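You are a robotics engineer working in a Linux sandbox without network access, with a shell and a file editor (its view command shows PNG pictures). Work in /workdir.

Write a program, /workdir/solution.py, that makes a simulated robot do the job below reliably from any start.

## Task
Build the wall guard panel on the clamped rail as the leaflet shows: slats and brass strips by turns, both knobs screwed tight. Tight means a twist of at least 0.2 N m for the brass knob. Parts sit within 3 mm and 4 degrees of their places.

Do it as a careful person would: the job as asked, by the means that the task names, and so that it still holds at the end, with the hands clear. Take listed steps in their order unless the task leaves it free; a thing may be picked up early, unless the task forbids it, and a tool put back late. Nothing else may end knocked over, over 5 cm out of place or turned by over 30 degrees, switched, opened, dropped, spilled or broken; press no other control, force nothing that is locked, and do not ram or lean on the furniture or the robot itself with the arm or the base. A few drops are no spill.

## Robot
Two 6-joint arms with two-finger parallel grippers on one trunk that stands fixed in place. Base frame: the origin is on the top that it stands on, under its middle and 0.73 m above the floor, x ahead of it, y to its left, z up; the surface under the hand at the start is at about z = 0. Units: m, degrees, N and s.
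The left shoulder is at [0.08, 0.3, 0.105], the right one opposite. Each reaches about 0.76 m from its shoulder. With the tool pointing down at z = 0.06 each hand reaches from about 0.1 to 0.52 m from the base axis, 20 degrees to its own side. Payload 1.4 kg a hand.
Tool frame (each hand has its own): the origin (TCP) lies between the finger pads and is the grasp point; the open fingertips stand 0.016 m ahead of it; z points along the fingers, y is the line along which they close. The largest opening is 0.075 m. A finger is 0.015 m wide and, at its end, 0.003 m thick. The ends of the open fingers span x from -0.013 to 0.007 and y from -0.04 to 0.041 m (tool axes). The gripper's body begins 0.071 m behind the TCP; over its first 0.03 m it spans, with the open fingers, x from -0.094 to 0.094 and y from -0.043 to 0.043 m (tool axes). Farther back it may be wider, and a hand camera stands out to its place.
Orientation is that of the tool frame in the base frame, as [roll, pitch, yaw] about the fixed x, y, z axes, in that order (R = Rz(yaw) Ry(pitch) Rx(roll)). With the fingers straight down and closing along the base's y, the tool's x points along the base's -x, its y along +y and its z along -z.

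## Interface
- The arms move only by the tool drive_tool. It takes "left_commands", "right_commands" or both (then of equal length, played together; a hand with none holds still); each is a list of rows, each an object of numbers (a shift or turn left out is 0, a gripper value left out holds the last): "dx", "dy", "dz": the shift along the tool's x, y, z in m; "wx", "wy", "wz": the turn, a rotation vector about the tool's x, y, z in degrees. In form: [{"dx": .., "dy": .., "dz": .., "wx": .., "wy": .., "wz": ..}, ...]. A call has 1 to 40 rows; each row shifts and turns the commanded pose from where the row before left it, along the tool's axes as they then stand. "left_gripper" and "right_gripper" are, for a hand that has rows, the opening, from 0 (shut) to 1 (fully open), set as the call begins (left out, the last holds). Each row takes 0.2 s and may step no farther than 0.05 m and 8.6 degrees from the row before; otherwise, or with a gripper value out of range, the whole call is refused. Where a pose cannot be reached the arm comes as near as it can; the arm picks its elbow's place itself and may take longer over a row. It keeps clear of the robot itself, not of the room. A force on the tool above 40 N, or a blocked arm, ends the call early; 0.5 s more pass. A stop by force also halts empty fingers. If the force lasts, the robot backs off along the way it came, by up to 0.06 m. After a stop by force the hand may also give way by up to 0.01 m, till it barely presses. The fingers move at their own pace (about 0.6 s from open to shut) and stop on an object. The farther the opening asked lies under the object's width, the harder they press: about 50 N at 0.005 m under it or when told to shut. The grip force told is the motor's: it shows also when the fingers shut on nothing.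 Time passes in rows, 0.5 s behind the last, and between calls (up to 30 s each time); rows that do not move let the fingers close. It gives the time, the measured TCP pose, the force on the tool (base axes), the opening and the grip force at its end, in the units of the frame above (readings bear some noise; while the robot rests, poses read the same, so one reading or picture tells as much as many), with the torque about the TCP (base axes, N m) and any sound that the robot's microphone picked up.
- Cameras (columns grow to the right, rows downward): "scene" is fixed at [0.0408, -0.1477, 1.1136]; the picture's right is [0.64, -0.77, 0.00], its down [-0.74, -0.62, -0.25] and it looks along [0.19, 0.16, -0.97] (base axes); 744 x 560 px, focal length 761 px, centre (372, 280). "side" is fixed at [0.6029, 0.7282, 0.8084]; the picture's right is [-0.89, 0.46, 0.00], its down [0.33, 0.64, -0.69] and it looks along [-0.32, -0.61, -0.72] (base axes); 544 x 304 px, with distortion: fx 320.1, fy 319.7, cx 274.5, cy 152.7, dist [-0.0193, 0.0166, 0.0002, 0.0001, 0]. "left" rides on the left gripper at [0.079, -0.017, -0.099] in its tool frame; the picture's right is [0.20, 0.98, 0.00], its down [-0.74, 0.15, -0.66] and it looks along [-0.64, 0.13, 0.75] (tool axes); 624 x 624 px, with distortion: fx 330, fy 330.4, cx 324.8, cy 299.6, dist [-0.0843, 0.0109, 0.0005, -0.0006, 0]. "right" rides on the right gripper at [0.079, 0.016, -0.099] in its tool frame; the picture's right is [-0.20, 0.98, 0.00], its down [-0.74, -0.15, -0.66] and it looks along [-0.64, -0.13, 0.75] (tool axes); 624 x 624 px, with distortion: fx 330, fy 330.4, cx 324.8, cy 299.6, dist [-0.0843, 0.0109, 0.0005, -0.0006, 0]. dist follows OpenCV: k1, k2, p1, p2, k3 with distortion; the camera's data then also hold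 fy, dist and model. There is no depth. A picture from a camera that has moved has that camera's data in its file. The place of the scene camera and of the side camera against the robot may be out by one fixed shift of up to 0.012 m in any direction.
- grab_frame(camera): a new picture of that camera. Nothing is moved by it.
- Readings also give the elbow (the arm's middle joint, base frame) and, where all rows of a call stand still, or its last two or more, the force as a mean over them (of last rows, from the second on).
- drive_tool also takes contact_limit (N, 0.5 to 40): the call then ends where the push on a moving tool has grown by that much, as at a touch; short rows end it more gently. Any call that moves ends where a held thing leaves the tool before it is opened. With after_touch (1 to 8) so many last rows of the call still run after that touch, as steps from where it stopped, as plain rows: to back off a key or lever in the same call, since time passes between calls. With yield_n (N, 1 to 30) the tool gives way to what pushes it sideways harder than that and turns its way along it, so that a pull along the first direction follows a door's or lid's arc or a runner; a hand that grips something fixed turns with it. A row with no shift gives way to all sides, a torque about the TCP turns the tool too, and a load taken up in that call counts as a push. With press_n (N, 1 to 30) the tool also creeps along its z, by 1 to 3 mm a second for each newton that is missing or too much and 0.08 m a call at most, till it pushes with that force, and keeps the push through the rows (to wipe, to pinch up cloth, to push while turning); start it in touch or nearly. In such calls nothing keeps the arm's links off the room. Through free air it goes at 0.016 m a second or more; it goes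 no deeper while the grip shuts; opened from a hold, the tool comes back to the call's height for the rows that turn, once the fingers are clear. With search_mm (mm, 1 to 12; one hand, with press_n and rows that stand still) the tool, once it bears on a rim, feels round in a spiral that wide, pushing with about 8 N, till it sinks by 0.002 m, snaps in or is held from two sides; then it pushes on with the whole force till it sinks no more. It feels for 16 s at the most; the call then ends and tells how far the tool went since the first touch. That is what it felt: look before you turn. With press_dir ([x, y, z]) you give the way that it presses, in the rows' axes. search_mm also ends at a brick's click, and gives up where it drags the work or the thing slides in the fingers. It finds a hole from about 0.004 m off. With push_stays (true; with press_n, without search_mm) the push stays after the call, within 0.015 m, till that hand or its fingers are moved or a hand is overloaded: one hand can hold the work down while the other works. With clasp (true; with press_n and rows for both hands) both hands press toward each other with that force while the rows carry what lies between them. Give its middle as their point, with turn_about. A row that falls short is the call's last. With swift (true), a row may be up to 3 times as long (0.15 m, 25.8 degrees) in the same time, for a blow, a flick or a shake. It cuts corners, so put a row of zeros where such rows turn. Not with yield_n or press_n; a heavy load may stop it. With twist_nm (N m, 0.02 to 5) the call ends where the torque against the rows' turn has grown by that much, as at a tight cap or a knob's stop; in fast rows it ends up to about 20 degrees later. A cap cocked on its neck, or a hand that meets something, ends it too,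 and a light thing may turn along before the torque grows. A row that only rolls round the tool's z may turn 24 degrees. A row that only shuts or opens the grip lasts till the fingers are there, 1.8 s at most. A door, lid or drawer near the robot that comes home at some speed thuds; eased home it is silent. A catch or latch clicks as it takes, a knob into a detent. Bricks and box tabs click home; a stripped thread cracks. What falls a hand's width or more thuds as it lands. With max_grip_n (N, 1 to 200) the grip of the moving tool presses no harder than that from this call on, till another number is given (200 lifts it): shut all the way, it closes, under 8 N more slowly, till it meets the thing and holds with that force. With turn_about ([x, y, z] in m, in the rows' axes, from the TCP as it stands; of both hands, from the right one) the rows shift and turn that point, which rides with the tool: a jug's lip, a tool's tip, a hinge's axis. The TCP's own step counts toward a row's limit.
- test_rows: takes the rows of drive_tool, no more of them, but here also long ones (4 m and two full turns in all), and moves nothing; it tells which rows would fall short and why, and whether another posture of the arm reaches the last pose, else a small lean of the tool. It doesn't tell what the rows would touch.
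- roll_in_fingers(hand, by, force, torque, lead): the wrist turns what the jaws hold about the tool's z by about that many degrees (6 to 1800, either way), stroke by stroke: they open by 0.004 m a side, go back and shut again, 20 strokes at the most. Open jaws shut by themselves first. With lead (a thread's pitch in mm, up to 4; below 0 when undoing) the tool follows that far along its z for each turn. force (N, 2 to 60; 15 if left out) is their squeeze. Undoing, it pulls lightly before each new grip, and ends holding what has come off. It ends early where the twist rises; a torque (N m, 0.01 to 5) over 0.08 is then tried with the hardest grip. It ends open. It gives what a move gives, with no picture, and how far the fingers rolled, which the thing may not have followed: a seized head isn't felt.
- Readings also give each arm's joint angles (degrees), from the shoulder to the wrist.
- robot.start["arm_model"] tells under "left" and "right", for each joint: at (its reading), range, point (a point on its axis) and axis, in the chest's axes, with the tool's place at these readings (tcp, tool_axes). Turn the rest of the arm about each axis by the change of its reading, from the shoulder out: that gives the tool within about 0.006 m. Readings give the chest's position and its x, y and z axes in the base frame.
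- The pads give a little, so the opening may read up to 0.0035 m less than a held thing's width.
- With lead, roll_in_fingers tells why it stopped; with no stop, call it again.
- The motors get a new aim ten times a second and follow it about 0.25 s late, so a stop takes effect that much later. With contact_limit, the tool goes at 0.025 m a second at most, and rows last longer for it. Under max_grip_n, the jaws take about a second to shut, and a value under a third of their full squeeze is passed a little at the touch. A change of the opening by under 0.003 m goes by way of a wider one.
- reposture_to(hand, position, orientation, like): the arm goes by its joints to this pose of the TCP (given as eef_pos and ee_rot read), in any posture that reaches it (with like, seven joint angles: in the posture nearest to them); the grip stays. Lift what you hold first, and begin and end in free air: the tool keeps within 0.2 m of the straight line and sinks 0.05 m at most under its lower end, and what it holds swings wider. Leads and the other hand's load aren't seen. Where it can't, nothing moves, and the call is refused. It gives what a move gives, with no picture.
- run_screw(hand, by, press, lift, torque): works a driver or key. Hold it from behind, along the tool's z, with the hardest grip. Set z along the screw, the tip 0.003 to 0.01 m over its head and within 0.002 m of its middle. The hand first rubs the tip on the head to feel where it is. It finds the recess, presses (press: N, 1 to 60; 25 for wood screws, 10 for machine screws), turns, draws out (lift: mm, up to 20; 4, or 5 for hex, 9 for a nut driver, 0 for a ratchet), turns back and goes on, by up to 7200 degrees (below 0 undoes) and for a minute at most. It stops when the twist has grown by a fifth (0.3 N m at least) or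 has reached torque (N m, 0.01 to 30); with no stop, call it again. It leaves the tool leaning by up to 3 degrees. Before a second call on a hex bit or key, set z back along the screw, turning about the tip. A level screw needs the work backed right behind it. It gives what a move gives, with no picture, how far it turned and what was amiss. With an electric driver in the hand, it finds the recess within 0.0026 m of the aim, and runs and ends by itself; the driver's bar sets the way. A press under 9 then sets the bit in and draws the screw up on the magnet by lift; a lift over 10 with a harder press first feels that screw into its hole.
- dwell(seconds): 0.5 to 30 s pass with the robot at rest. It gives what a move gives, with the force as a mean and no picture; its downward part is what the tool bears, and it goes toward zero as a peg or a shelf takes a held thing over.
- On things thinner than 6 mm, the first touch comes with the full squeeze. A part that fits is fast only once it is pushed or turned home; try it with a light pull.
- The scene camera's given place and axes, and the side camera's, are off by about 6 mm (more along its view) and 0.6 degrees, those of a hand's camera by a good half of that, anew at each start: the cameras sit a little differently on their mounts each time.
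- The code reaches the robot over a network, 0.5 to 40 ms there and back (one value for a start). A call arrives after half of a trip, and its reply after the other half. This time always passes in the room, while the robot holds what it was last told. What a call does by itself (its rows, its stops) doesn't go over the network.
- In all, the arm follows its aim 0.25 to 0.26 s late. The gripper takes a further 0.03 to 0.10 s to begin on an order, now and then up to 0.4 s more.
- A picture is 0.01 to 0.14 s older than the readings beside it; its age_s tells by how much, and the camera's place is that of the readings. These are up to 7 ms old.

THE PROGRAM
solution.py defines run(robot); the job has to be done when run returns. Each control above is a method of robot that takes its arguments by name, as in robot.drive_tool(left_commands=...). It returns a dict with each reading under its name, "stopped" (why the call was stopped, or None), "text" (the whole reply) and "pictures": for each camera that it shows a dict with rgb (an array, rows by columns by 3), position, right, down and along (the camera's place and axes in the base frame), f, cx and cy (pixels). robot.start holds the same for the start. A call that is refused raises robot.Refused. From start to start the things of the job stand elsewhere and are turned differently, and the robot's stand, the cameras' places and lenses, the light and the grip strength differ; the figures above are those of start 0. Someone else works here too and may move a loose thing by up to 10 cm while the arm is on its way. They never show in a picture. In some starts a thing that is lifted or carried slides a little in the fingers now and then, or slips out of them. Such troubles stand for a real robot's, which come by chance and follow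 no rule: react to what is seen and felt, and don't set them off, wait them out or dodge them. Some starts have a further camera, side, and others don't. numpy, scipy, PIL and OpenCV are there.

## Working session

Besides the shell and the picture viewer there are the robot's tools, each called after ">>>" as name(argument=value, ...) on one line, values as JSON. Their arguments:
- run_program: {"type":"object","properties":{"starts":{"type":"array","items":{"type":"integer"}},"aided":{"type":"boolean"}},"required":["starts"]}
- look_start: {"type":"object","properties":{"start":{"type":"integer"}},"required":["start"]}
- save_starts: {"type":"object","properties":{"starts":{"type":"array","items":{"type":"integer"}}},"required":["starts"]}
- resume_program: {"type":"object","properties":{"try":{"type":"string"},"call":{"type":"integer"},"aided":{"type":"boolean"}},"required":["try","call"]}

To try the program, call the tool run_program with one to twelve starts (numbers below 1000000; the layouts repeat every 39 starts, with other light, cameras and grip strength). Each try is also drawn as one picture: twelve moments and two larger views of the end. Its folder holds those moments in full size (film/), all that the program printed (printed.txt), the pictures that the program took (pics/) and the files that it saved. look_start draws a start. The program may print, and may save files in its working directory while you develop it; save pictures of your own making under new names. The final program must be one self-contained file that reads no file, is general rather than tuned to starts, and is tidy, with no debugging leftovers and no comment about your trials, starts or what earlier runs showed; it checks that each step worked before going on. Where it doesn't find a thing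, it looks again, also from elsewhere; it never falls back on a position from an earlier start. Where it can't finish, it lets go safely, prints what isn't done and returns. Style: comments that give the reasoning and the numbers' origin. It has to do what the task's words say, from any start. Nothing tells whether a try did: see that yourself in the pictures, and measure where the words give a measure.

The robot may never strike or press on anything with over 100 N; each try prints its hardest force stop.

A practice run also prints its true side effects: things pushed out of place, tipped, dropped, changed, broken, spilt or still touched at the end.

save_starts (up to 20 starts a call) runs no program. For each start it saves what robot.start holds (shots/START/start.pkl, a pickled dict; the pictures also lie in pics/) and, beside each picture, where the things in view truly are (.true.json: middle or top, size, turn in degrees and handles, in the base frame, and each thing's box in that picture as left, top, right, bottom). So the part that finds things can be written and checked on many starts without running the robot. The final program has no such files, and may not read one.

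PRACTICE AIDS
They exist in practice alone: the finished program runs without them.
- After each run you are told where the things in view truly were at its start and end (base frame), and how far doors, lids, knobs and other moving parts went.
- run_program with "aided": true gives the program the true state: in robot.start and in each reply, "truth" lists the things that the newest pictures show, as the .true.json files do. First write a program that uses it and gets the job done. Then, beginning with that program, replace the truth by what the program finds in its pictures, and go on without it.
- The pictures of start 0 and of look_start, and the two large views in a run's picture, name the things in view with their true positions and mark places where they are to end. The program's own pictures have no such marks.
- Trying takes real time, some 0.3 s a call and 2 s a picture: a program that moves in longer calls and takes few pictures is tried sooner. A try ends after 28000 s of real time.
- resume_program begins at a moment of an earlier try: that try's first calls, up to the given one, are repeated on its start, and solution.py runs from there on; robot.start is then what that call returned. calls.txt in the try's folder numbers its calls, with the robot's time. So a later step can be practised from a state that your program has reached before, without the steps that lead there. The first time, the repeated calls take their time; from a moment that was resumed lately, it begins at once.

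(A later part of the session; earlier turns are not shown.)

```bash
cd /workdir; cat src/70_job.py
```

```text
# ------------------------------------------------------------------------------- handling a part

PAD_GIVE = 0.85 * MM        # what the opening reads less than the width of a gripped part


class Hands(Tactics):
    """Carries out a plan."""

    def post_observer(self, plan):
        """Puts the idle arm where it is out of the way and sees the part as it goes in."""
        arm, route = plan.arm, plan.route
        points = apply(route.poses[0], route.marks)
        hover = arm.solve(route.poses[0] @ plan.grasp)
        eye = (arm.tool(hover) @ arm.camera.seat)[:3, 3]
        known = np.diag(np.array([4, 4, 1.5]) ** -2.0) / MM ** 2 + 0.1 * sightlines(eye, points)
        busy = np.concatenate([arm.berth(plan.postures(), plan.opening),
                               carry(np.r_[route.poses, [plan.part.T]], ball_chain(plan.part.kind)).reshape(-1, 4)])
        observer = self.other(arm)
        self.go_past_other(observer, self.vantages(observer, points, known, busy, arm.balls(hover, plan.width)))

    def take(self, plan):
        """Checks from just above that the part is still there, and grips it. Returns whether it holds it."""
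        arm, part = plan.arm, plan.part
        arm.grip(plan.opening)
        self.go_past_other(arm, plan.postures()[:1])
        before, views = part.T, [self.picture(arm.camera)]
        seen = self.measure(part, spread([0.3 * DEG, 0.3 * DEG, 1.5 * DEG], [2 * MM, 2 * MM, 0.5 * MM]), views)
        note('take', plan, part.detail, offset(part.T, before), views)
        if not seen or norm(part.T[:3, 3] - before[:3, 3]) > 6 * MM:
            raise Setback(f'the {part.kind.name} is not where it was')
        learn(views)
        poses = pick_poses(part.T @ plan.grasp)
        arm.glide(poses[:2])
        arm.home_in(poses[2], MM, 1.5 * MM)
        arm.grip(0)
        note('grip', arm)
        arm.load, arm.hold, plan.origin = part, inv(arm.tool()) @ part.T, part.T
        width = arm.opening + PAD_GIVE
        if abs(width - plan.width) < (MM if part.kind is STRIP else 3 * MM):
            return True
        self.let_go(arm, max(width, plan.width))
        if part.kind is not STRIP or abs(width + plan.width - 2 * STRIP.half[1:].sum()) > MM:
            raise Setback(f'the fingers do not find the {part.kind.name}')
        part.T = part.T @ spin('x', 90 * DEG)       # it lies on its other face
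        return False

    def bring(self, arm, T):
        """Takes the load to a roomy place near the pose T and measures it there. If it has slid on the way,
        it is somewhere else than planned, and has to go on around things once more."""
        for _ in range(3):
            hold = arm.hold
            tool, carried = T @ inv(hold), carry(hold, ball_chain(arm.load.kind))
            ways = [arm.solve(np.r_[[start], between(start, tool)]) for start in
                    shift([0, -0.025, -0.035, 0, 0], 0, [0.03, 0.025, 0, 0.015, 0]) @ tool]
            gaps = [(self.space(arm).clearance(way, arm.opening, carried), way[0]) for way in ways if arm.leeway(way).min() > 0]
            gaps.sort(key=lambda pair: -pair[0][0])
            self.go_past_other(arm, [goal for gap, goal in gaps if gap.min() > min(gap[-1] - MM, 3 * MM)])
            self.measure_load(arm)
            if norm(apply(arm.hold, arm.load.kind.corners) - apply(hold, arm.load.kind.corners)).max() < 0.012:
                return

    def measure_load(self, arm):
        """Finds how the part sits in the fingers, from the hand's own camera and the others."""
        views = [self.picture(camera) for camera in (arm.camera, self.other(arm).camera, self.fixed[0])]
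        part, tool = arm.load, arm.tool()
        part.T = tool @ arm.hold
        before = part.T  # dev
        # Between the pads it can slide, and turn about the line of closing, far more than anything else.
        to_part = linalg.block_diag(tool[:3, :3], tool[:3, :3])
        to_part[3:, :3] = np.cross(tool[:3, :3].T, part.T[:3, 3] - tool[:3, 3]).T
        doubt = to_part @ spread(np.array([1, 4, 1]) * DEG, np.array([4, 1.5, 4]) * MM) @ to_part.T
        seen = self.measure(part, doubt, views)
        note('load', arm, part.detail, offset(part.T, before), views)
        if not seen:
            raise NotSeen(f'the {part.kind.name} is not seen in the fingers')
        arm.hold = inv(tool) @ part.T

    def check_hold(self, plan):
        """If the part has slid in the fingers, the hand has another way to go, and that has to be free too."""
        arm, slid = plan.arm, offset(inv(plan.arm.hold), plan.grasp)
        if norm(slid[:3]) > 5 * DEG or norm(slid[3:]) > 5 * MM:
            q = arm.solve(plan.route.poses[:plan.last + 1] @ inv(arm.hold))
            if arm.leeway(q).min() < 0 or self.space(arm).clearance(q, plan.width + 3 * MM).min() < -1.5 * MM:
                raise Setback(f'the {plan.part.kind.name} has slid in the fingers')

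    def line_up(self, arm, T, marks):
        """Moves and measures by turns until the marks of the held part are where the pose T puts them."""
        miss = np.inf
        for _ in range(5):
            arm.home_in(T @ inv(arm.hold), 0.6 * MM, 2.5 * MM, apply(arm.hold, marks))
            if miss < 3 * MM:       # a correction so small needs no further look
                return
            self.measure_load(arm)
            miss = norm((apply(arm.load.T, marks) - apply(T, marks)) * [1, 1, 0.5]).max()
            note('lined', apply(arm.load.T, marks) - apply(T, marks))

    def enter(self, arm, route, aside):
        """Takes the part through the route's gates, aiming so far aside. The wrist is soft, so a mark that
        misses its hole just stays up on the rim. Returns whether all went in."""
        start, poses = 0, shift(*aside) @ route.poses
        for number, gate in enumerate(route.gates):
            self.line_up(arm, poses[start], route.marks[number:])
            for T in poses[start + 1:gate + 1]:
                arm.glide([T @ inv(arm.hold)], 0.02, free=False)
                note('entry', offset(arm.tool(), T @ inv(arm.hold)), arm)
            self.measure_load(arm)
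            miss = route.miss(arm.load.T, gate)[:None if gate == route.gates[-1] else 1]
            note('in', miss)
            if norm(miss[:, :2]).max() > 4.5 * MM or miss[:, 2].max() > 6 * MM:
                return False
            start = gate
        return True

    def lower(self, arm, plan):
        """Takes the part down its guides, in steps that grow while it follows. Where it hangs, it is lifted a
        little and tried a bit to one side, since the wrist is too soft to slide it under load. Returns
        whether it is far enough down to be let go."""
        route = plan.route

        def height(number):
            return route.miss(arm.tool() @ arm.hold, number)[:, 2].max()

        if arm.load.kind is STILE:
            arm.grip(0, 7)      # held lightly, it can swivel in the fingers instead of wedging on the rod
        stride, stalls, lever = 0.012, 0, max(arm.load.kind.half[0], 0.04)
        while stalls < 7 and (left := height(plan.last)) > (7 if stalls else 3) * MM:
            aside = RANDOM.uniform(-2.5, 2.5, 6) * MM * [0, 0, 1 / lever, 1, 1, 0] * (stalls > 0)
            heights = [left + 2 * MM] * (stalls > 0) + [max(left - stride, -2 * MM)]
            arm.glide(shift(z=heights) @ nudge(route.poses[plan.last], aside) @ inv(arm.hold), 0.04, free=False)
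            note('down', offset(arm.tool(), shift(z=heights[-1]) @ route.poses[plan.last] @ inv(arm.hold)), arm, height(plan.last) / MM + 0.04, stalls)
            follows = left - height(plan.last) > 0.3 * min(stride, left)
            stride, stalls = (min(1.6 * stride, 0.03), 0) if follows else (0.012, stalls + 1)
        return stalls < 7 or height(route.gates[-1]) < -4 * MM

    def insert(self, arm, plan):
        """Tries until the part goes in, each time a little more beside the aim, in case that is off."""
        route = plan.route
        for attempt in range(7):
            if self.enter(arm, route, RANDOM.normal(0, 0.25 * MM * attempt, 2)) and self.lower(arm, plan):
                return
            arm.grip(0)
            arm.glide([route.poses[0] @ inv(arm.hold)], 0.03, free=False)
        raise Setback(f'the {arm.load.kind.name} does not go in')

    def start_thread(self, arm, route):
        """Sets the knob on the rod's tip and turns it under a light push, until a light pull shows that it is
        fast. The soft wrist makes 1 to 3 N of the push, and 6 N of the pull."""
        for attempt in range(6):
            poses = shift(*RANDOM.normal(0, 0.3 * MM * attempt, 2)) @ route.poses
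            self.line_up(arm, poses[0], route.marks)
            tools = shift(z=-(7 + 2 * attempt) * MM) @ poses[1:] @ inv(arm.hold)
            arm.glide(tools[:1], 0.02, free=False)
            note('tip', offset(arm.tool(), tools[0]), arm)
            arm.glide(tools[1:], 0.06, free=False)
            note('turn', offset(arm.tool(), tools[-1]), arm)
            low = arm.tool()
            arm.glide([shift(z=0.012) @ low], 0.02, free=False)
            note('pull', offset(arm.tool(), low), arm)
            if arm.tool()[2, 3] - low[2, 3] < 6 * MM:
                arm.glide([low], 0.02, free=False)
                return
            arm.glide([shift(z=0.012) @ poses[0] @ inv(arm.hold)])
        raise Setback('the knob does not take the thread')

    def set_down(self, arm, T):
        arm.home_in(shift(z=5 * MM) @ T @ inv(arm.hold), 1.5 * MM, 3 * MM)
        arm.glide([T @ inv(arm.hold)], 0.02, free=False)
        note('set', offset(arm.tool(), T @ inv(arm.hold)), arm)

    def let_go(self, arm, width):
        """Opens the fingers as far as there is room, and draws the hand away, straight back or straight up.
        The part may stay where it was held, as on the lower finger of a level hand, and must not be taken along."""
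        tool, space = arm.tool(), self.space(arm)
        openings = width + np.array([10, 7, 3.5]) * MM
        arm.grip(openings[np.argmax(np.minimum(space.clearance(np.tile(arm.q, (3, 1)), openings), MM))])
        if arm.load:
            space.bodies += [arm.load, Body(arm.load.kind, tool @ arm.hold)]
        arm.load = None
        ends = [tool @ shift(z=-0.05), tool @ shift(z=-0.03), shift(z=max(0.04, 0.195 - tool[2, 3])) @ tool, shift(z=0.03) @ tool]
        ways = [arm.solve(between(tool, end)) for end in ends]
        gaps = [space.clearance(way, arm.opening) - (arm.leeway(way).min() < -DEG) for way in ways]
        with suppress(NoWay):
            arm.glide([ends[np.argmax([4 * gap.min() + gap[-1] for gap in gaps])]], 0.06)

    def release(self, plan):
        """Lets go, and looks whether the part is at the end of its route or has stayed higher up."""
        arm, part, route = plan.arm, plan.part, plan.route
        places = [route.poses[-1], arm.tool() @ arm.hold]
        part.T, part.staged = places[0], True
        self.let_go(arm, plan.width)
        if isinstance(route, KnobRoute):        # the pull has shown where that is
            return
        views = [self.picture(camera) for camera in (arm.camera, self.other(arm).camera)]
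        for part.T in places:
            seen = self.measure(part, part.doubt(2 * MM, 2 * MM), views)
            note('seat', arm, part.detail, offset(part.T, route.poses[-1]), views)
            if seen:
                return
        raise Setback(f'the {part.kind.name} is not seen where it was put')

    def carry_out(self, plan):
        arm, part, route = plan.arm, plan.part, plan.route
        self.post_observer(plan)
        if not self.take(plan):
            return
        if route.guides(part.T):
            self.lower(arm, plan)
        else:
            arm.glide(pick_poses(arm.tool())[3:])
            self.bring(arm, route.poses[0])
            self.check_hold(plan)
            if isinstance(route, KnobRoute):
                self.start_thread(arm, route)
            elif route.builds:
                self.insert(arm, plan)
            else:
                self.set_down(arm, route.poses[-1])
        self.release(plan)

    def resting_place(self, arm, origin):
        """Where the load can be set down as it is now held: where it came from, or else on the nearest bare spot.
        If it has turned in the fingers so that the hand is in the way, it has to drop the last bit."""
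        space = Space(arm, self.obstacles(arm.load))
        places = free_places(space, arm.load, self.jig)
        places = np.r_[[origin], places[np.argsort(norm(places[:, :3, 3] - arm.tool()[:3, 3]))]]
        for drop in np.array([0, 5, 12, 30, 70]) * MM:
            q = arm.solve(pick_poses(shift(z=drop) @ places @ inv(arm.hold)))
            for k in np.nonzero(arm.leeway(q).min(1) > 2 * DEG)[0][:200]:
                if space.clearance(q[k], arm.opening + 8 * MM).min() > 0:
                    return shift(z=drop) @ places[k]
        raise NoWay(f'the {arm.name} arm finds no place for the {arm.load.kind.name}')

    def free_hand(self, plan):
        """After a setback: sets the part down, unless it is in its guides or has slipped out."""
        arm, part = plan.arm, plan.part
        arm.grip(0)
        with suppress(NoWay):
            self.park(self.other(arm))
        part.T = arm.tool() @ arm.hold
        if arm.opening < min(part.kind.half):
            part.T, arm.load = plan.origin, None
        elif not plan.route.guides(part.T):
            with suppress(NoWay):
                arm.glide([shift(z=0.015) @ arm.tool()], 0.03, free=False)
            with suppress(NotSeen):
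                self.measure_load(arm)
            place = self.resting_place(arm, plan.origin)
            with suppress(NotSeen):
                self.bring(arm, shift(z=0.02) @ place)
            self.set_down(arm, place)
            part.T = place
        self.let_go(arm, arm.opening + PAD_GIVE)


# ------------------------------------------------------------------------------------- screwing

class Screwing(Hands):
    """No hand can point straight down at the height of the knobs, so they are turned by a leaning hand that
    swings round the rod, stroke by stroke."""

    OPEN = 2 * KNOB.half[0] + 12 * MM
    PITCH, STEP = 1.25 * MM, 4 * DEG
    # 0.2 N m is asked for, and the reading holds about 0.04 of the wrist's own friction. The pads slip at about
    # 0.1 N m under a grip of 12 N, and at 0.5 under the hardest one, so they cannot strip the thread.
    LIGHT_GRIP, TIGHT, ENOUGH = 12, 0.38, 0.3

    def longest_stroke(self, knob, seat):
        """The arm, and its postures step by step along the longest clockwise stroke that it has room for."""
        options = []
        for arm in self.arms:
            for lean in np.array([30, 40, 50, 60]) * DEG:
                # The fingertips' lowest corners pass the rod by 3 mm, 3.5 mm above the rail.
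                tools = (seat @ spin('z', np.arange(270 * DEG, -270 * DEG, -self.STEP)) @ shift(3 * MM, 0, 3.5 * MM)
                         @ spin('y', np.pi - lean) @ shift(-7 * MM, 0, -16 * MM))
                q = arm.solve(tools)
                free = (arm.leeway(q) > 6 * DEG) & (arm.leeway(arm.solve(shift(z=0.03) @ tools)) > 0)
                free[free] = Space(arm, self.obstacles(knob)).clearance(q[free], self.OPEN) > 0.5 * MM
                runs, count = ndimage.label(free)
                options += [((runs == k).sum() * self.STEP - lean, arm, q[runs == k]) for k in range(1, count + 1)]
        if not any(len(stroke) > 8 for _, _, stroke in options):
            raise NoWay('no hand has room to turn the knob')
        return max(options, key=lambda option: option[0])[1:]

    def swing_back(self, arm, stroke):
        arm.grip(self.OPEN)
        arm.follow(stroke[norm(stroke - arm.q).argmin()::-1], 0.2, creep=4 * MM)

    def run_down(self, arm, stroke, distance):
        """Quick strokes with a light grip, enough to take the knob so far down its thread."""
        for _ in range(round(distance / self.PITCH * 2 * np.pi / (self.STEP * (len(stroke) - 1)))):
            arm.grip(0, self.LIGHT_GRIP)
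            with suppress(Slipped):
                arm.follow(stroke[1:], 0.2, free=False, creep=4 * MM)
            self.swing_back(arm, stroke)

    def tighten(self, arm, stroke, seat):
        """One stroke with the hardest grip, a step at a time until the knob is tight. Returns the highest twist."""
        arm.grip(0)
        highest = 0
        for posture in stroke[1:]:
            with suppress(Slipped):
                arm.follow([posture], 0.02, free=False)
            highest = max(highest, arm.twist(seat[:3, 3]))
            note('tight', str(round(highest, 2)), arm)
            if highest > self.TIGHT:
                break
        self.swing_back(arm, stroke)
        return highest

    def screw(self, knob):
        """Screws down a knob that is on its thread, until it is felt to be tight and seen to be on the rail."""
        seat = self.jig.T @ shift(0, np.sign((inv(self.jig.T) @ knob.T)[1, 3]) * ROD, RAIL_TOP)
        arm, stroke = self.longest_stroke(knob, seat)
        observer, tools = self.other(arm), arm.tool(stroke)
        busy = arm.berth(np.r_[stroke[::4], arm.solve(shift(z=0.03) @ tools[::4])], self.OPEN)
        self.go_past_other(observer, self.vantages(observer, knob.T[None, :3, 3], np.diag([1, 1, 0.05]) / MM ** 2, busy))
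        arm.grip(self.OPEN)
        self.go_past_other(arm, arm.solve(shift(z=0.03) @ tools[:1]))
        down, twists = seat @ shift(z=KNOB.half[2]), [0]
        note('screw', arm, len(stroke) * 4 - 4, knob.T[:3, 3] - down[:3, 3])
        try:
            arm.home_in(tools[0], MM, 1.5 * MM)
            self.run_down(arm, stroke, knob.T[2, 3] - down[2, 3] - 2 * MM)
            # A weak grip may slip just short of the aim; then a second stroke has to confirm the first.
            while twists[-1] < self.TIGHT and min(twists[-2:]) < self.ENOUGH:
                if len(twists) > 6:
                    raise Setback('the knob does not get tight')
                if len(twists) > 1 and twists[-1] < 0.2:
                    self.run_down(arm, stroke, MM)
                twists.append(self.tighten(arm, stroke, seat))
        finally:
            self.let_go(arm, 2 * KNOB.half[0])
        knob.T = down
        views = [self.picture(camera) for camera in (arm.camera, observer.camera)]
        self.measure(knob, spread(0.5 * DEG, [0.5 * MM, 0.5 * MM, 3 * MM]), views)
        note('knob', knob.detail, knob.T[:3, 3] - down[:3, 3], views)
        if knob.T[2, 3] > down[2, 3] + 5 * MM:      # halfway to where it starts
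            raise Setback('the knob is stuck above the rail')
        knob.T = down
        print(f'The {arm.name} hand has tightened a knob to {twists[-1]:.2f} N m.')


# -------------------------------------------------------------------------------------- the job

class Job(Screwing):
    """The steps of the leaflet."""

    def __init__(self, robot):
        super().__init__(robot)
        self.plan = None
        # A fit or a search with nothing to go on fails inside numpy, and is met like any other setback.
        self.troubles = Setback, robot.Refused, ValueError, IndexError

    def built(self, *kinds):
        return [part for part in self.parts if part.built and part.kind in kinds]

    def next_step(self):
        """The kind of part that is due, and routes(arm), its ways in; None when the panel is finished."""
        def on_free_rods(kind, routes):
            taken = [np.sign((inv(self.jig.T) @ part.T)[1, 3]) for part in self.built(kind)]
            return kind, lambda arm: [route for side in (1, -1) if side not in taken for route in routes(self.jig, side)]

        bars = self.built(SLAT, STRIP)
        if len(self.built(STILE)) < KIT[STILE]:
            return on_free_rods(STILE, stile_routes)
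        if len(bars) < KIT[SLAT] + KIT[STRIP]:
            kind, height = (SLAT, STRIP)[len(bars) % 2], FOOT + sum(2 * bar.kind.half[2] for bar in bars)
            return kind, lambda arm: bar_routes(self.jig, kind, height, arm.side)
        if not self.built(RAIL):
            return RAIL, lambda arm: rail_routes(self.jig, arm.side)
        if len(self.built(KNOB)) < KIT[KNOB]:
            return on_free_rods(KNOB, knob_routes)
        return None

    def advance(self, kind, routes):
        """Ticks the step off if its part is seen in its place; else makes the next move towards that."""
        for part in self.loose(kind):
            if any(route.seats(part.T) for route in routes(self.arms[0])):
                if kind is KNOB:
                    for knob in [part] + self.built(KNOB):      # pulling one end of the rail down may ease the other
                        self.screw(knob)
                part.built = True
                if kind is STILE and self.missing():        # a stile that lay on its side may have hidden something
                    self.look_again()
                return
        if not self.loose(kind):
            raise Setback(f'no {kind.name} is found')
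        # A knob's tilt is seen to about 5 degrees; one that leans on an edge is tilted by more than 8.
        for knob in self.loose(KNOB):
            if knob.T[2, 2] > np.cos(8.5 * DEG):
                knob.T = shift(*knob.T[:3, 3])
        self.plan = (self.rescue() if len(self.built(*KIT)) < 3 else None) or self.choose(kind, routes)
        if self.plan is None:
            raise Setback(f'there is no way to put a {kind.name} in')
        self.plan.part.mishaps.append((self.plan.arm, self.plan.grasp))     # struck out below if all goes well
        self.carry_out(self.plan)
        self.plan.part.mishaps, self.plan = [], None

    def recover(self):
        """Gets back to empty hands and to knowing where everything is. A part that slipped may be in its place."""
        if self.plan and self.plan.arm.load:
            self.free_hand(self.plan)
        self.look_again([Body(self.plan.part.kind, self.plan.route.poses[-1])] if self.plan else [])
        self.plan = None

    def work(self):
        """Goes through the steps. After a setback, and whenever five moves in a row have got nowhere, it clears
        its hands and looks at everything again."""
        upset, fruitless = False, 0
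        while fruitless < 14 and (step := self.next_step()):
            count = len(self.built(*KIT))
            try:
                if upset:
                    self.recover()
                    snapshot(self)  # dev
                self.advance(*step)
                snapshot(self)  # dev
                upset = False
            except self.troubles as trouble:
                print('Setback:', trouble)
                upset = True
                self.on_setback(trouble)  # dev
            fruitless = 0 if len(self.built(*KIT)) > count else fruitless + 1
            upset = upset or fruitless % 6 == 5

    def finish(self):
        """Leaves the hands empty and clear, and tells what is left to do."""
        for arm in self.arms:
            with suppress(*self.troubles):
                if arm.load:
                    self.free_hand(self.plan)
            with suppress(*self.troubles):
                if arm.load:
                    self.let_go(arm, arm.opening + PAD_GIVE)
        with suppress(*self.troubles):
            if self.jig:
                self.park_both()
        left = [f'{count - len(self.built(kind))} x {kind.name}' for kind, count in KIT.items() if len(self.built(kind)) < count]
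        print('Not done: ' + ', '.join(left) if left else 'The panel is built, and both knobs are tight.')


def run(robot):
    job = Job(robot)
    try:
        job.begin()
        job.work()
    except job.troubles as trouble:
        print('Setback:', trouble)
    job.finish()
```

```bash
cd /workdir; cat src/10_base.py src/20_shapes.py src/40_arm.py
```

```text
"""Builds the wall guard panel on the clamped rail, in the leaflet's order: two stiles, slats and
brass strips by turns, the top rail, two knobs.

The fits are about a millimetre, while the arms' readings are off by millimetres and degrees. So
the program first calibrates arms and cameras on the clamped rail, finds the loose parts, and then
measures each part once more before it is taken, in the hand before it goes in, and in its place.
All measuring is one operation: shapes of known size are aligned with the edges in the pictures.

Units are m, rad, N and s. A pose is a 4 x 4 matrix; a small change of pose is a rotation vector
about the pose's own origin followed by a shift, both in the base's axes.
"""
from contextlib import suppress

import cv2
import numpy as np
from scipy import linalg, ndimage, sparse
from scipy.spatial import ConvexHull
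from scipy.spatial.distance import cdist
from scipy.spatial.transform import Rotation

MM = 0.001
DEG = np.pi / 180
RANDOM = np.random.default_rng(0)


class Setback(Exception):
    """A step did not work out; the text says how."""


class NoWay(Setback):
    """The arm has not moved, because it found no way."""


class Slipped(Setback):
    """The fingers have lost their hold."""


class NotSeen(Setback):
    """The pictures do not show a part where it should be."""


# ---------------------------------------------------------------------------------------- poses

def pose(axes, origin):
    """Pose(s) from rotation matrices and positions."""
    axes, origin = np.asarray(axes, float), np.asarray(origin, float)
    result = np.zeros(np.broadcast_shapes(axes.shape[:-2], origin.shape[:-1]) + (4, 4))
    result[..., :3, :3], result[..., :3, 3], result[..., 3, 3] = axes, origin, 1
    return result


def shift(x=0.0, y=0.0, z=0.0):
    return pose(np.eye(3), np.stack(np.broadcast_arrays(x, y, z), -1))


def spin(axis, angle):
    """Turn(s) about 'x', 'y' or 'z'."""
    i, j = {'x': (1, 2), 'y': (2, 0), 'z': (0, 1)}[axis]
    result = np.tile(np.eye(4), np.shape(angle) + (1, 1))
    result[..., i, i] = result[..., j, j] = np.cos(angle)
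    result[..., j, i] = np.sin(angle)
    result[..., i, j] = -np.sin(angle)
    return result


def inv(T):
    axes = np.swapaxes(T[..., :3, :3], -1, -2)
    return pose(axes, -(axes @ T[..., :3, 3:])[..., 0])


def apply(T, points):
    """Points (n, 3) carried by pose(s) T."""
    return points @ np.swapaxes(T[..., :3, :3], -1, -2) + T[..., None, :3, 3]


def nudge(T, change):
    change = np.asarray(change, float)
    return pose(Rotation.from_rotvec(change[..., :3]).as_matrix() @ T[..., :3, :3],
                T[..., :3, 3] + change[..., 3:])


def offset(T, start):
    """The change that leads from start to T."""
    turned = T[..., :3, :3] @ np.swapaxes(start[..., :3, :3], -1, -2)
    return np.concatenate([Rotation.from_matrix(turned).as_rotvec(), T[..., :3, 3] - start[..., :3, 3]], -1)


def between(start, end, step=5 * MM, angle=2 * DEG):
    """Poses on the straight way, the start left out."""
    change = offset(end, start)
    count = int(np.ceil(max(norm(change[3:]) / step, norm(change[:3]) / angle, 1)))
    return nudge(start, np.outer(np.arange(1, count + 1) / count, change))


def norm(vectors):
    return np.linalg.norm(vectors, axis=-1)


def unit(vectors):
    return vectors / norm(vectors)[..., None]


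def grid(*axes):
    """All combinations of the values, one to a row."""
    return np.stack(np.meshgrid(*axes, indexing='ij'), -1).reshape(-1, len(axes))


def batches(values, size=100):
    return [values[first:first + size] for first in range(0, len(values), size)]


def spread(turn, move):
    """Covariance of a change of pose from its standard deviations (one for all axes, or three)."""
    return np.diag(np.r_[np.broadcast_to(turn, 3), np.broadcast_to(move, 3)] ** 2)


# --------------------------------------------------------------------------------------- shapes
# Sizes are those of the kit and its jig, measured from calibrated close-ups, and are given in mm.

PLAIN, TEAK, BRASS, TAN, HOLE, PAPER = range(6)
WARMTH = np.array([0, 2, 2, 1, 2, 0])       # how far each is from the table's grey towards orange


class Hull:
    """A convex piece of a shape."""

    def __init__(self, corners, material):
        hull = ConvexHull(np.asarray(corners) * MM)
        self.corners, self.material = hull.points[hull.vertices], material
        self.planes = hull.equations[np.unique(hull.equations.round(6) + 0.0, axis=0, return_index=True)[1]]
        on = np.abs(self.corners @ self.planes[:, :3].T + self.planes[:, 3]) < 1e-6
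        i, j = np.nonzero(np.triu(on.astype(int) @ on.T >= 2, 1))
        self.edges = np.stack([self.corners[i], self.corners[j]], 1)

    def hit(self, origin, rays):
        """Where the rays enter (inf for a miss) and the normal there."""
        slope = rays @ self.planes[:, :3].T
        slope = np.where(np.abs(slope) < 1e-12, 1e-12, slope)
        reach = -(self.planes[:, :3] @ origin + self.planes[:, 3]) / slope
        entries = np.where(slope < 0, reach, -np.inf)
        entry, leave = entries.max(1), np.where(slope > 0, reach, np.inf).min(1)
        return np.where((entry < leave) & (entry > 0), entry, np.inf), self.planes[entries.argmax(1), :3]

    def outline(self, origin):
        return self.edges


def block(x, y, z, material):
    return Hull(grid(x, y, z), material)


class Round:
    """An upright cylinder as a piece of a shape."""

    def __init__(self, x, y, radius, z, material):
        self.centre, self.radius, self.z = np.array([x, y]) * MM, radius * MM, np.array(z) * MM
        self.material = material
        self.corners = grid([x - radius, x + radius], [y - radius, y + radius], z) * MM
        # The rims as 16 chords, drawn 1.3 % wider so that on average they lie on the circle.
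        ring = self.around(np.linspace(0, 2 * np.pi, 17), 1.013)
        self.rims = np.concatenate([np.stack([ring[:-1, k], ring[1:, k]], 1) for k in (0, 1)])

    def around(self, angles, scale=1.0):
        """Lines along the side, at these angles."""
        xy = self.centre + scale * self.radius * np.c_[np.cos(angles), np.sin(angles)]
        return np.stack([np.c_[xy, np.full(len(xy), z)] for z in self.z], 1)

    def hit(self, origin, rays):
        start = origin[:2] - self.centre
        a, b = (rays[:, :2] ** 2).sum(1) + 1e-12, rays[:, :2] @ start
        root = np.sqrt(np.maximum(b * b - a * (start @ start - self.radius ** 2), 0))
        rise = np.where(np.abs(rays[:, 2]) < 1e-9, 1e-9, rays[:, 2])
        caps = (self.z - origin[2]) / rise[:, None]
        side, cap = (-b - root) / a, caps.min(1)
        entry = np.maximum(side, cap)
        normal = np.where((cap > side)[:, None], np.outer(-np.sign(rise), [0, 0, 1]),
                          np.c_[(start + side[:, None] * rays[:, :2]) / self.radius, 0 * rise])
        return np.where((entry < np.minimum((root - b) / a, caps.max(1))) & (entry > 0), entry, np.inf), normal

    def outline(self, origin):
        start = origin[:2] - self.centre
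        if norm(start) < 1.05 * self.radius:
            return self.rims
        # The side lines are moved a little towards the eye, to the depth at which rays just inside them end.
        angles = np.arctan2(start[1], start[0]) + np.array([-1, 1]) * (np.arccos(self.radius / norm(start)) - 0.2)
        return np.concatenate([self.rims, self.around(angles, 1 / np.cos(0.2))])


class Kind:
    """A shape: the pieces that cameras see, and the boxes that the arms keep clear of."""

    def __init__(self, name, pieces, boxes=None):
        self.name, self.pieces, self.material = name, pieces, pieces[0].material
        corners = np.concatenate([piece.corners for piece in pieces])
        self.corners = grid(*zip(corners.min(0), corners.max(0)))
        self.boxes = np.array(boxes) * MM if boxes else np.stack([corners.min(0), corners.max(0)], 1)[None]
        self.box_corners = np.array([grid(*box) for box in self.boxes])
        self.half = self.boxes[0, :, 1]

    def distance(self, points, box):
        """Distance from a box that is given by its three ranges; negative inside. Round things have round boxes."""
        if isinstance(self.pieces[0], Round):
            points = np.stack([norm(points[..., :2]), 0 * points[..., 0], points[..., 2]], -1)
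        beyond = np.maximum(box[:, 0] - points, points - box[:, 1])
        return norm(np.maximum(beyond, 0)) + np.minimum(beyond.max(-1), 0)


class Body:
    """A thing in the room. A part counts as built in once it has been seen in its place."""

    def __init__(self, kind, T):
        self.kind, self.T, self.built, self.staged = kind, T, False, False
        self.mishaps = []       # (arm, grasp) of the tries that went wrong while it lay there

    def distance(self, points):
        local = apply(inv(self.T), points)
        return np.min([self.kind.distance(local, box) for box in self.kind.boxes], 0)

    def doubt(self, sway, move):
        """Covariance of its pose when, about its own axes, its ends may sway and its middle move by so much."""
        levers = np.maximum(np.roll(self.kind.half, 1), np.roll(self.kind.half, 2))
        if self.kind.half[0] > 0.1:     # a bar lies on one of its faces, so it is not free to roll
            levers[0] = levers[1]
        axes = linalg.block_diag(self.T[:3, :3], self.T[:3, :3])
        return axes @ spread(sway / levers, move) @ axes.T


def stile_pieces():
    """The groove, 8 deep and 11 wide, faces +x and is flared to 18 at both ends; the bore is 3 off centre."""
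    cheeks = [Hull([[x, side * y, end * z] for x in (10, 17.8) for end in (1, -1)
                    for y, z in ((13.8, 75.8), (9, 75.8), (5.5, 70))], TEAK) for side in (1, -1)]
    bore = [Round(-3, 0, 4.7, (end * 75.8, end * 75.85), HOLE) for end in (1, -1)]
    return [block((-17.8, 10), (-13.8, 13.8), (-75.8, 75.8), TEAK)] + cheeks + bore


def jig_kind():
    """The clamped rail (along y, its middle on the table at the origin) and all that is fixed around it.
    What stands on the table seems to begin 1 mm above it, where its shadow ends."""
    pieces = [block((-20.6, 20.6), (-149.6, 149.6), (1, 22.2), TEAK), block((-133.4, -97.7), (-130, 130), (1, 5.6), TAN)]
    boxes = [((-21, 21), (-150, 150), (0, 22)), ((-133, -97), (-130, 130), (0, 6))]
    for side in (1, -1):
        def across(near, far):
            return sorted((side * near, side * far))

        pieces += [Round(0, side * 128, 3.5, (22, 203), BRASS), block((-17, 17), across(144, 146.5), (22, 33), BRASS)]
        boxes += [((-4, 4), across(124, 132), (0, 204)),                # rod
                  ((-18, 18), across(104, 147), (0, 34)),               # socket
                  ((-45, 45), across(58, 82), (0, 3)),                  # clamps
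                  ((-24, 24), across(58, 82), (0, 18)),
                  ((-119, -111), across(101, 109), (0, 24))]            # peg of the holder
        for other in (1, -1):
            rack = (other * 75 - 28.4, other * 75 - 11.8), across(192.5, 368.5)
            pieces += [block((other * 15, other * 16.5), across(104.3, 144), (22, 33.3), BRASS),
                       block((other * 23.4, other * 44), across(58, 82), (2.2, 2.5), PLAIN),
                       block(*rack, (1.6, 4.9), TAN)]
            boxes.append(rack + ((0, 13),))
    return Kind('clamped rail', pieces, boxes)


def bar(name, length, width, height, material, *holes):
    """Rounded corners make a bar look 0.3 mm slimmer on each side than it is."""
    half = np.array([length, width, height]) / 2
    return Kind(name, [block(*np.outer(half - 0.3, [-1, 1]), material), *holes], [np.outer(half, [-1, 1])])


def furniture(name, *boxes):
    return Kind(name, [block(*box, PLAIN) for box in boxes], boxes)


def column(name, *tiers):
    """Cylinders (radius, height) that stand on one spot."""
    return Kind(name, [Round(0, 0, radius, (0, height), PLAIN) for radius, height in tiers],
                [((-radius, radius), (-radius, radius), (0, height)) for radius, height in tiers])


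JIG = jig_kind()
TABLE = furniture('table', ((-900, 900), (-900, 1500), (-99, 0)))
# From the rail's middle: the walls to the right and behind, and the things of the job to the left.
ROOM = furniture('room', ((-900, 900), (-900, -486), (0, 1500)), ((375, 900), (-900, 1500), (0, 1500)),
                 ((-110, 30), (468, 540), (0, 24)), ((-250, 340), (535, 1500), (0, 60)), ((140, 340), (640, 1500), (0, 300)))
PANEL = furniture('finished panel', ((-16, 16), (-150, 150), (0, 194)))
LEAFLET = furniture('leaflet', ((0, 60), (-330, 330), (0, 360)))
STILE = Kind('stile', stile_pieces())
SLAT = bar('slat', 228, 10, 18, TEAK)
STRIP = bar('brass strip', 228, 10, 12, BRASS)
RAIL = bar('top rail', 300, 32, 18, TEAK, *[Round(x, 0, 4.7, (end * 8.7, end * 8.75), HOLE)
                                            for x in (128, -128) for end in (1, -1)])
KNOB = Kind('knob', [Round(0, 0, 12.8, (-9.4, 3.2), BRASS), Round(0, 0, 10.2, (3.2, 6.7), BRASS), Round(0, 0, 4, (-9.45, -9.4), HOLE)],
            [((-13, 13), (-13, 13), (-10, 10))])
KIT = {STILE: 2, SLAT: 5, STRIP: 5, RAIL: 1, KNOB: 2}


def ball_chain(kind):
    """Balls (x, y, z, radius) that cover a part."""
    half = np.sort(kind.half)
    end = np.where(kind.half == half[2], half[2] - half[0] / 2, 0) * (half[2] > 0.05)
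    count = int(2 * norm(end) / half[1]) + 1
    return np.c_[np.linspace(-end, end, count), np.full(count, 1.05 * norm(half[:2]))]


# ----------------------------------------------------------------------------------------- arms
# Joints, alike for both arms: swing about z; shoulder, elbow and wrist pitch; wrist yaw; roll.
# Lengths and ranges are those of robot.start["arm_model"].

LOWEST = np.array([-148, -88, 2, -88, -88, -118]) * DEG
HIGHEST = np.array([148, 118, 175, 88, 88, 118]) * DEG
SHOULDER, UPPER_ARM, FOREARM, ELBOW_CRANK, WRIST = 0.02, 0.264, 0.245, 0.06, 0.074
TOOL = shift(0.044, 0, 0.1663)      # the grasp point from the wrist's centre: it is off the roll axis
FULL_OPENING = 0.075


def links(q):
    """Poses of upper arm, forearm, wrist and tool, from the arm's mount."""
    upper = spin('z', q[..., 0]) @ shift(SHOULDER) @ spin('y', q[..., 1])
    fore = upper @ shift(z=UPPER_ARM) @ spin('y', q[..., 2])
    wrist = fore @ shift(-ELBOW_CRANK, 0, FOREARM) @ spin('y', q[..., 3])
    tool = wrist @ shift(z=WRIST) @ spin('x', q[..., 4]) @ spin('z', q[..., 5]) @ TOOL
    return np.stack([upper, fore, wrist, tool], -3)


def joints(T):
    """Joint angles for tool poses seen from the mount (elbow up); the arm is stretched where it is too short."""
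    centre = (T @ inv(TOOL))[..., :3, 3]
    swing = np.arctan2(centre[..., 1], centre[..., 0])
    axes = spin('z', -swing) @ T
    pitch = np.arctan2(axes[..., 0, 2], axes[..., 2, 2])
    out = np.hypot(centre[..., 0], centre[..., 1]) - SHOULDER - WRIST * np.sin(pitch)
    up = centre[..., 2] - WRIST * np.cos(pitch)
    fore = np.hypot(FOREARM, ELBOW_CRANK)
    cosine = (out ** 2 + up ** 2 - UPPER_ARM ** 2 - fore ** 2) / (2 * UPPER_ARM * fore)
< truncated lines 331-375 >
... return np.concatenate([centres, np.broadcast_to(balls[..., 3:], centres.shape[:-1] + (1,))], -1)


def finger_balls():
    """One finger with its pad at y = 0: a wedge that widens and thickens towards the gripper's body."""
    rows = []
    for z, back, radius in ((13.5, -8, 2), (10, -10, 2), (5, -12, 2.5), (-1, -15, 3), (-8, -18, 4), (-17, -23, 5.5),
                            (-28, -28, 7), (-42, -36, 9), (-60, -76, 13)):
        front = 9 - radius
        rows.append(row_of_balls((back, radius, z), (front, radius, z), radius, int((front - back) / 1.7 / radius) + 2))
    return np.concatenate(rows)


# The arm as balls (x, y, z, radius) in the frames of its links, drawn over pictures of it with some room.
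ARM_BALLS = [row_of_balls((0, 0, 60), (0, 0, 264), 48, 6),
             np.r_[row_of_balls((0, 0, 0), (-55, 0, 45), 50, 3), row_of_balls((-60, 0, 90), (-60, 0, 245), 42, 5)],
             np.r_[row_of_balls((-55, 0, 20), (-55, 0, 74), 42, 3), row_of_balls((0, 0, 30), (0, 0, 74), 40, 2)]]
HAND_BALLS = np.concatenate([row_of_balls((x, -33, -81), (x, 33, -81), 12, 5) for x in (-8, -80)]
                            + [row_of_balls((-26, y, -83), (-62, y, -83), 14, 3) for y in (-31, 31)]
                            + [row_of_balls((-44, 0, -100), (-44, 0, -166), 36, 4)])
FINGER_BALLS = finger_balls()
WRIST_ON, ARM_COUNT, FINGER_COUNT = sum(map(len, ARM_BALLS[:2])), sum(map(len, ARM_BALLS)), 2 * len(FINGER_BALLS)
SEEN_BY_ITSELF = slice(ARM_COUNT, -10)      # the balls of an arm that can show in its own camera
MAST_BALLS = np.r_[row_of_balls((0, 0, 0), (0, 0, 0), 55, 1), row_of_balls((0, 0, 50), (0, 0, 500), 31, 19)]
# The robot's fixed parts, with the berth that the robot itself keeps from them (as test_rows tells).
MAST = Body(column('mast', (53, 64), (35, 114), (19, 1100)), np.eye(4))
STANDS = [Body(kind, shift(0.06, y)) for y in (0.3, -0.3) for kind in
          (column('shoulder', (68, 130), (50, 170)), furniture('foot', ((-40, 40), (-104, 104), (0, 12)), ((-48, 48), (-92, 92), (0, 50))))]


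class HandCamera(Camera):
    """A camera on a gripper. Its errors are the whole arm's: the joints' zeros (6) are not the true ones, the arm
    acts as if its mount were turned and shifted (6), and the camera has its own seat on the gripper (6)."""

    def __init__(self, name, picture, mount, angles):
        super().__init__(name, picture)
        self.mount, self.seat, self.sample = mount, inv(mount @ links(angles)[3]) @ self.given, picture
        self.errors = np.zeros(18)
        # Wrist zeros make up most of the data sheet's 2 to 6 degrees. In the start pose the grasp point is
        # read right to a few millimetres all the same, which ties the mount's shift to them.
        doubt = linalg.block_diag(spread(0.6 * DEG, 3.5 * DEG), spread(0.8 * DEG, 30 * MM), spread(0.4 * DEG, 4 * MM))
        tips = links(np.array([self.posture(angles, step) for step in 1e-5 * np.eye(19, 18)]))[:, 3, :3, 3]
        slopes = (tips[:18] - tips[18]).T / 1e-5
        self.doubt = doubt - doubt @ slopes.T @ np.linalg.solve(slopes @ doubt @ slopes.T + np.eye(3) * (3 * MM) ** 2, slopes @ doubt)

    @staticmethod
    def posture(angles, errors):
        """The true joint angles when they are read so. Pictures from all over the bench fit best if the joints
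        take up the mount's error in a single linear step, with a damping of 0.01."""
        slopes, tip = jacobian(angles)
        push = slopes[..., :3] @ errors[6:9, None] + slopes[..., 3:] @ (np.cross(errors[6:9], tip) + errors[9:12])[..., None]
        return angles + errors[:6] + np.linalg.solve(slopes @ np.swapaxes(slopes, -1, -2) + 0.01 ** 2 * np.eye(6), push)[..., 0]

    def scatter(self, slopes):
        """Play in the joints, most of it in those that no weight holds to one side."""
        play = slopes[:, :6] * np.array([0.13, 0.05, 0.05, 0.05, 0.08, 0.1]) * DEG
        return play @ play.T + spread(0.07 * DEG, 0.4 * MM)

    def true_seat(self, errors):
        return nudge(self.seat, errors[12:])

    def blank_view(self, hand):
        """A view that only serves to tell what would be shown past these balls (in the tool's frame)."""
        view = View(self, self.sample)
        view.T = self.true_seat(self.errors)
        view.hide(hand)
        return view

    def angles(self, given):
        """What the joints read when the camera's place is given so."""
        return joints(inv(self.mount) @ given @ inv(self.seat))

    def locate(self, given, errors):
        q = self.posture(self.angles(given), errors)
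        return self.mount @ links(q + sag(q))[3] @ self.true_seat(errors)


class Arm:
    """One arm. Joint angles and poses are the true ones, as far as the calibration goes; only the angles that
    it reads and those that it aims at are in the robot's own terms."""

    FRICTION = np.array([0.11, 0.18, 0.17, 0.17, 0.2, 0.17]) * DEG      # how far a moving joint trails its aim
    # A joint's true angle draws away from its reading by 0.1 rad/s at most, as series of pictures show.
    DRIFT = 0.08

    def __init__(self, robot, name):
        self.robot, self.name, self.side = robot, name, 1 if name == 'left' else -1
        self.mount = shift(0.06, 0.3 * self.side, 0.105)
        self.read(robot.start)
        self.camera = HandCamera(name, robot.start['pictures'][name], self.mount, self.angles)
        self.aim = self.angles          # what the motors were last told
        self.load = None                # the part in the fingers
        self.hold = np.eye(4)           # its pose in the tool's frame
        self.droop = np.zeros(6)        # what the aim must lead the joints by against the weight
        self.drag = np.zeros(6)         # which way each joint last moved, from -1 to 1

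    def read(self, reply):
        axes = Rotation.from_euler('xyz', reply[self.name + '_ee_rot'], degrees=True).as_matrix()
        self.angles = joints(inv(self.mount) @ pose(axes, reply[self.name + '_eef_pos']))
        self.opening, self.joint_readings = reply[self.name + '_grip_width'], reply[self.name + '_joint angles']
        self.force, self.torque = (np.array(reply[self.name + '_wrist_' + what]) for what in ('force', 'torque'))
        self.reply = reply  # dev

    def posture(self, angles):
        return self.camera.posture(angles, self.camera.errors)

    @property
    def q(self):
        return self.posture(self.angles)

    def believed(self, q, rounds=4):
        """What the joints read in these postures, found step by step. Also the room that this leaves: where the steps
        stay large, or shrink by less than half, the arm is close to no longer following its aim."""
        angles, steps = q - self.camera.errors[:6], []
        for _ in range(rounds):
            step = q - self.posture(angles)
            angles, steps = angles + step, steps + [norm(step)]
        return angles, np.minimum(6 * (3 * DEG - steps[-1]), 50 * DEG * (0.55 - steps[-1] / (steps[-2] + 1e-6)))

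    def links(self, q):
        return self.mount @ links(q + sag(q))

    def tool(self, q=None):
        return self.links(self.q if q is None else q)[..., 3, :, :]

    def solve(self, T):
        q = joints(inv(self.mount) @ T)
        return q - sag(q)

    def leeway(self, q):
        """Room for the joints: the true ones have their stops, and the robot has limits for those that it believes in."""
        room = np.array(joint_room(q))
        near = room > 0
        if near.any():
            angles, left = self.believed(q[near])
            room[near] = np.min([room[near], joint_room(angles), left], 0)
        return room

    def mirror(self, degrees):
        """A posture that is given for the left arm."""
        return np.array(degrees) * DEG * [self.side, 1, 1, 1, self.side, self.side]

    def hand(self, T, opening):
        """Balls that cover the gripper at the tool's pose(s): both fingers, its body, and the camera on its stalk."""
        middle = (86, -18 * self.side, -110)        # of the camera's housing, a cube of 20 mm
        balls = np.r_[FINGER_BALLS, FINGER_BALLS * [1, -1, 1, 1], HAND_BALLS,
                      row_of_balls((-5, 0, -120), middle, 7, 9), row_of_balls(middle, middle, 17, 1)]
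        apart = np.repeat([0.5, -0.5, 0], [len(FINGER_BALLS), len(FINGER_BALLS), len(HAND_BALLS) + 10])
        balls = carry(T, balls)
        balls[..., :3] += (np.asarray(opening)[..., None] * T[..., :3, 1])[..., None, :] * apart[:, None]
        return balls

    def balls(self, q=None, opening=None):
        """Balls that cover the whole arm, from the shoulder out."""
        frames = self.links(self.q if q is None else q)
        return np.concatenate([carry(frames[..., k, :, :], balls) for k, balls in enumerate(ARM_BALLS)]
                              + [self.hand(frames[..., 3, :, :], self.opening if opening is None else opening)], -2)

    def berth(self, q=None, opening=None):
        """Balls that the other arm keeps off: around this one, and around where the robot believes it to be."""
        q = self.q if q is None else q
        balls = self.balls(np.stack([q, self.believed(q)[0]]), opening)
        balls[..., :ARM_COUNT, 3] += 14 * MM        # the robot's own margins, as test_rows tells
        balls[..., ARM_COUNT:, 3] += 6 * MM
        return np.concatenate([balls[..., :ARM_COUNT, :], balls[..., ARM_COUNT::2, :]], -2).reshape(-1, 4)

    def drive(self, aims):
        """Sends the motors through these aims, one row each. Returns why they stopped short, or None."""
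        for batch in batches(np.clip(aims, LOWEST + 0.2 * DEG, HIGHEST - 0.2 * DEG), 40):
            poses = links(np.r_[[self.aim], batch])[:, 3]
            changes = offset(inv(poses[:-1]) @ poses[1:], np.eye(4)) / [DEG, DEG, DEG, 1, 1, 1]
            rows = [dict(zip(('wx', 'wy', 'wz', 'dx', 'dy', 'dz'), change.tolist())) for change in changes]
            reply = self.robot.drive_tool(**{self.name + '_commands': rows})
            self.read(reply)
            self.aim = self.angles if reply['stopped'] else batch[-1]
            if reply['stopped']:
                return reply['stopped']
            if 'out of reach' in reply['text']:
                self.relax()
                return 'the robot keeps it off its own body'
        return None

    def relax(self):
        """Makes the present pose the aim. Rows count from the aim, so it has to be known, even where the robot
        has changed it to keep clear of itself."""
        self.aim, self.droop = self.angles, np.zeros(6)
        T = self.mount @ links(self.aim)[3]
        with suppress(self.robot.Refused):
            self.read(self.robot.reposture_to(hand=self.name, position=T[:3, 3].tolist(), like=self.joint_readings,
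                                              orientation=Rotation.from_matrix(T[:3, :3]).as_euler('xyz', degrees=True).tolist()))

    def follow(self, way, speed, free=True, creep=0.15 * MM):
        """Goes through these joint angles with the tool at that speed (m/s) at most. The aim leads each joint by
        its friction and its droop. After a free move, what is still amiss is put down to the droop."""
        way = np.r_[[self.q], way]
        fine = np.concatenate([way[:1]] + [np.linspace(a, b, int(np.abs(b - a).max() / (0.5 * DEG)) + 2)[1:]
                                           for a, b in zip(way, way[1:])])
        goals, aims = self.believed(fine, 8)[0], [self.aim]
        if np.abs(self.posture(goals) - fine).max() > 3 * DEG:
            raise NoWay(f'the {self.name} arm cannot be steered there')
        for step, goal in zip(np.diff(fine, axis=0), goals[1:]):
            self.drag = np.clip(self.drag + step / (0.3 * DEG), -1, 1)
            aims.append(goal + self.droop + self.FRICTION * self.drag)
        aims = np.array(aims)
        # A row lasts 0.2 s and may turn 8.6 degrees; turns count as the way of a point 0.2 m out.
        poses, stride = links(aims)[:, 3], min(0.2 * speed, 0.2 * 8 * DEG)
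        change = offset(poses[1:], poses[:-1])
        steps = np.max([norm(change[:, 3:]), 0.2 * norm(change[:, :3]), 0.2 * np.abs(np.diff(aims, axis=0)).max(1),
                        np.abs(np.diff(fine - goals, axis=0)).max(1) * stride / (0.2 * self.DRIFT)], 0)
        length = np.r_[0, np.cumsum(steps + 1e-9)]
        # The arm trembles the more the faster it goes, so the last rows shrink to a creep.
        left = np.r_[0, np.cumsum(np.minimum(stride, creep * 1.7 ** np.minimum(np.arange(2000), 20)))]
        left = left[:max(np.searchsorted(left, length[-1]), 3) + 1]
        ticks = length[-1] * (1 - left[-2::-1] / left[-1])
        stopped = self.drive(np.stack([np.interp(ticks, length, angles) for angles in aims.T], 1))
        # An arm that still trails at the end of a long move may be called blocked, though nothing pushes it.
        if stopped and not ('blocked' in stopped and norm(self.force) < 6 and np.abs(way[-1] - self.q).max() < 4 * DEG):
            raise (Slipped if 'left the tool' in stopped else Setback)(f'the {self.name} arm: {stopped}')
        if free and not stopped:
            self.droop = 0.5 * (self.droop + self.aim - self.FRICTION * self.drag - self.angles)
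            if np.abs(self.droop).max() > 2.6 * DEG:        # twice what weight explains
                note('RELAX', self.droop[:3] / DEG * MM, self.droop[3:] / DEG * MM)
                self.relax()

    def glide(self, poses, speed=0.06, free=True):
        """Takes the tool through these poses on straight lines."""
        poses = [self.tool()] + list(poses)
        way = self.solve(np.concatenate([between(a, b) for a, b in zip(poses, poses[1:])]))
        if self.leeway(way).min() < min(self.leeway(way[:1])[0], 0) - 2 * DEG:
            raise NoWay(f'the {self.name} arm cannot reach that far')
        self.follow(way, speed, free)

    def home_in(self, T, across, height, points=np.zeros((1, 3))):
        """Repeats a free move until these points of the tool's frame are so near to where the pose T puts them."""
        for _ in range(6):
            self.glide([T])
            miss = apply(self.tool(), points) - apply(T, points)
            if norm(miss / [across, across, height]).max() < 1:
                return
        if norm(miss).max() > 6 * MM:
            raise Setback(f'something holds the {self.name} arm back')

    def twist(self, point):
        """The torque on the resting hand about the vertical through this point, counterclockwise from above."""
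        self.read(self.robot.dwell(seconds=1))
        return self.torque[2] + np.cross(self.tool()[:3, 3] - point, self.force)[2]

    def grip(self, opening, force=200):
        """Sets the fingers; the arm's aim stays."""
        reply = self.robot.drive_tool(**{self.name + '_commands': [{'dx': 0.0}] * 2, self.name + '_gripper': opening / FULL_OPENING},
                                      max_grip_n=force)
        self.read(reply)
        if reply['stopped']:
            self.aim = self.angles
```

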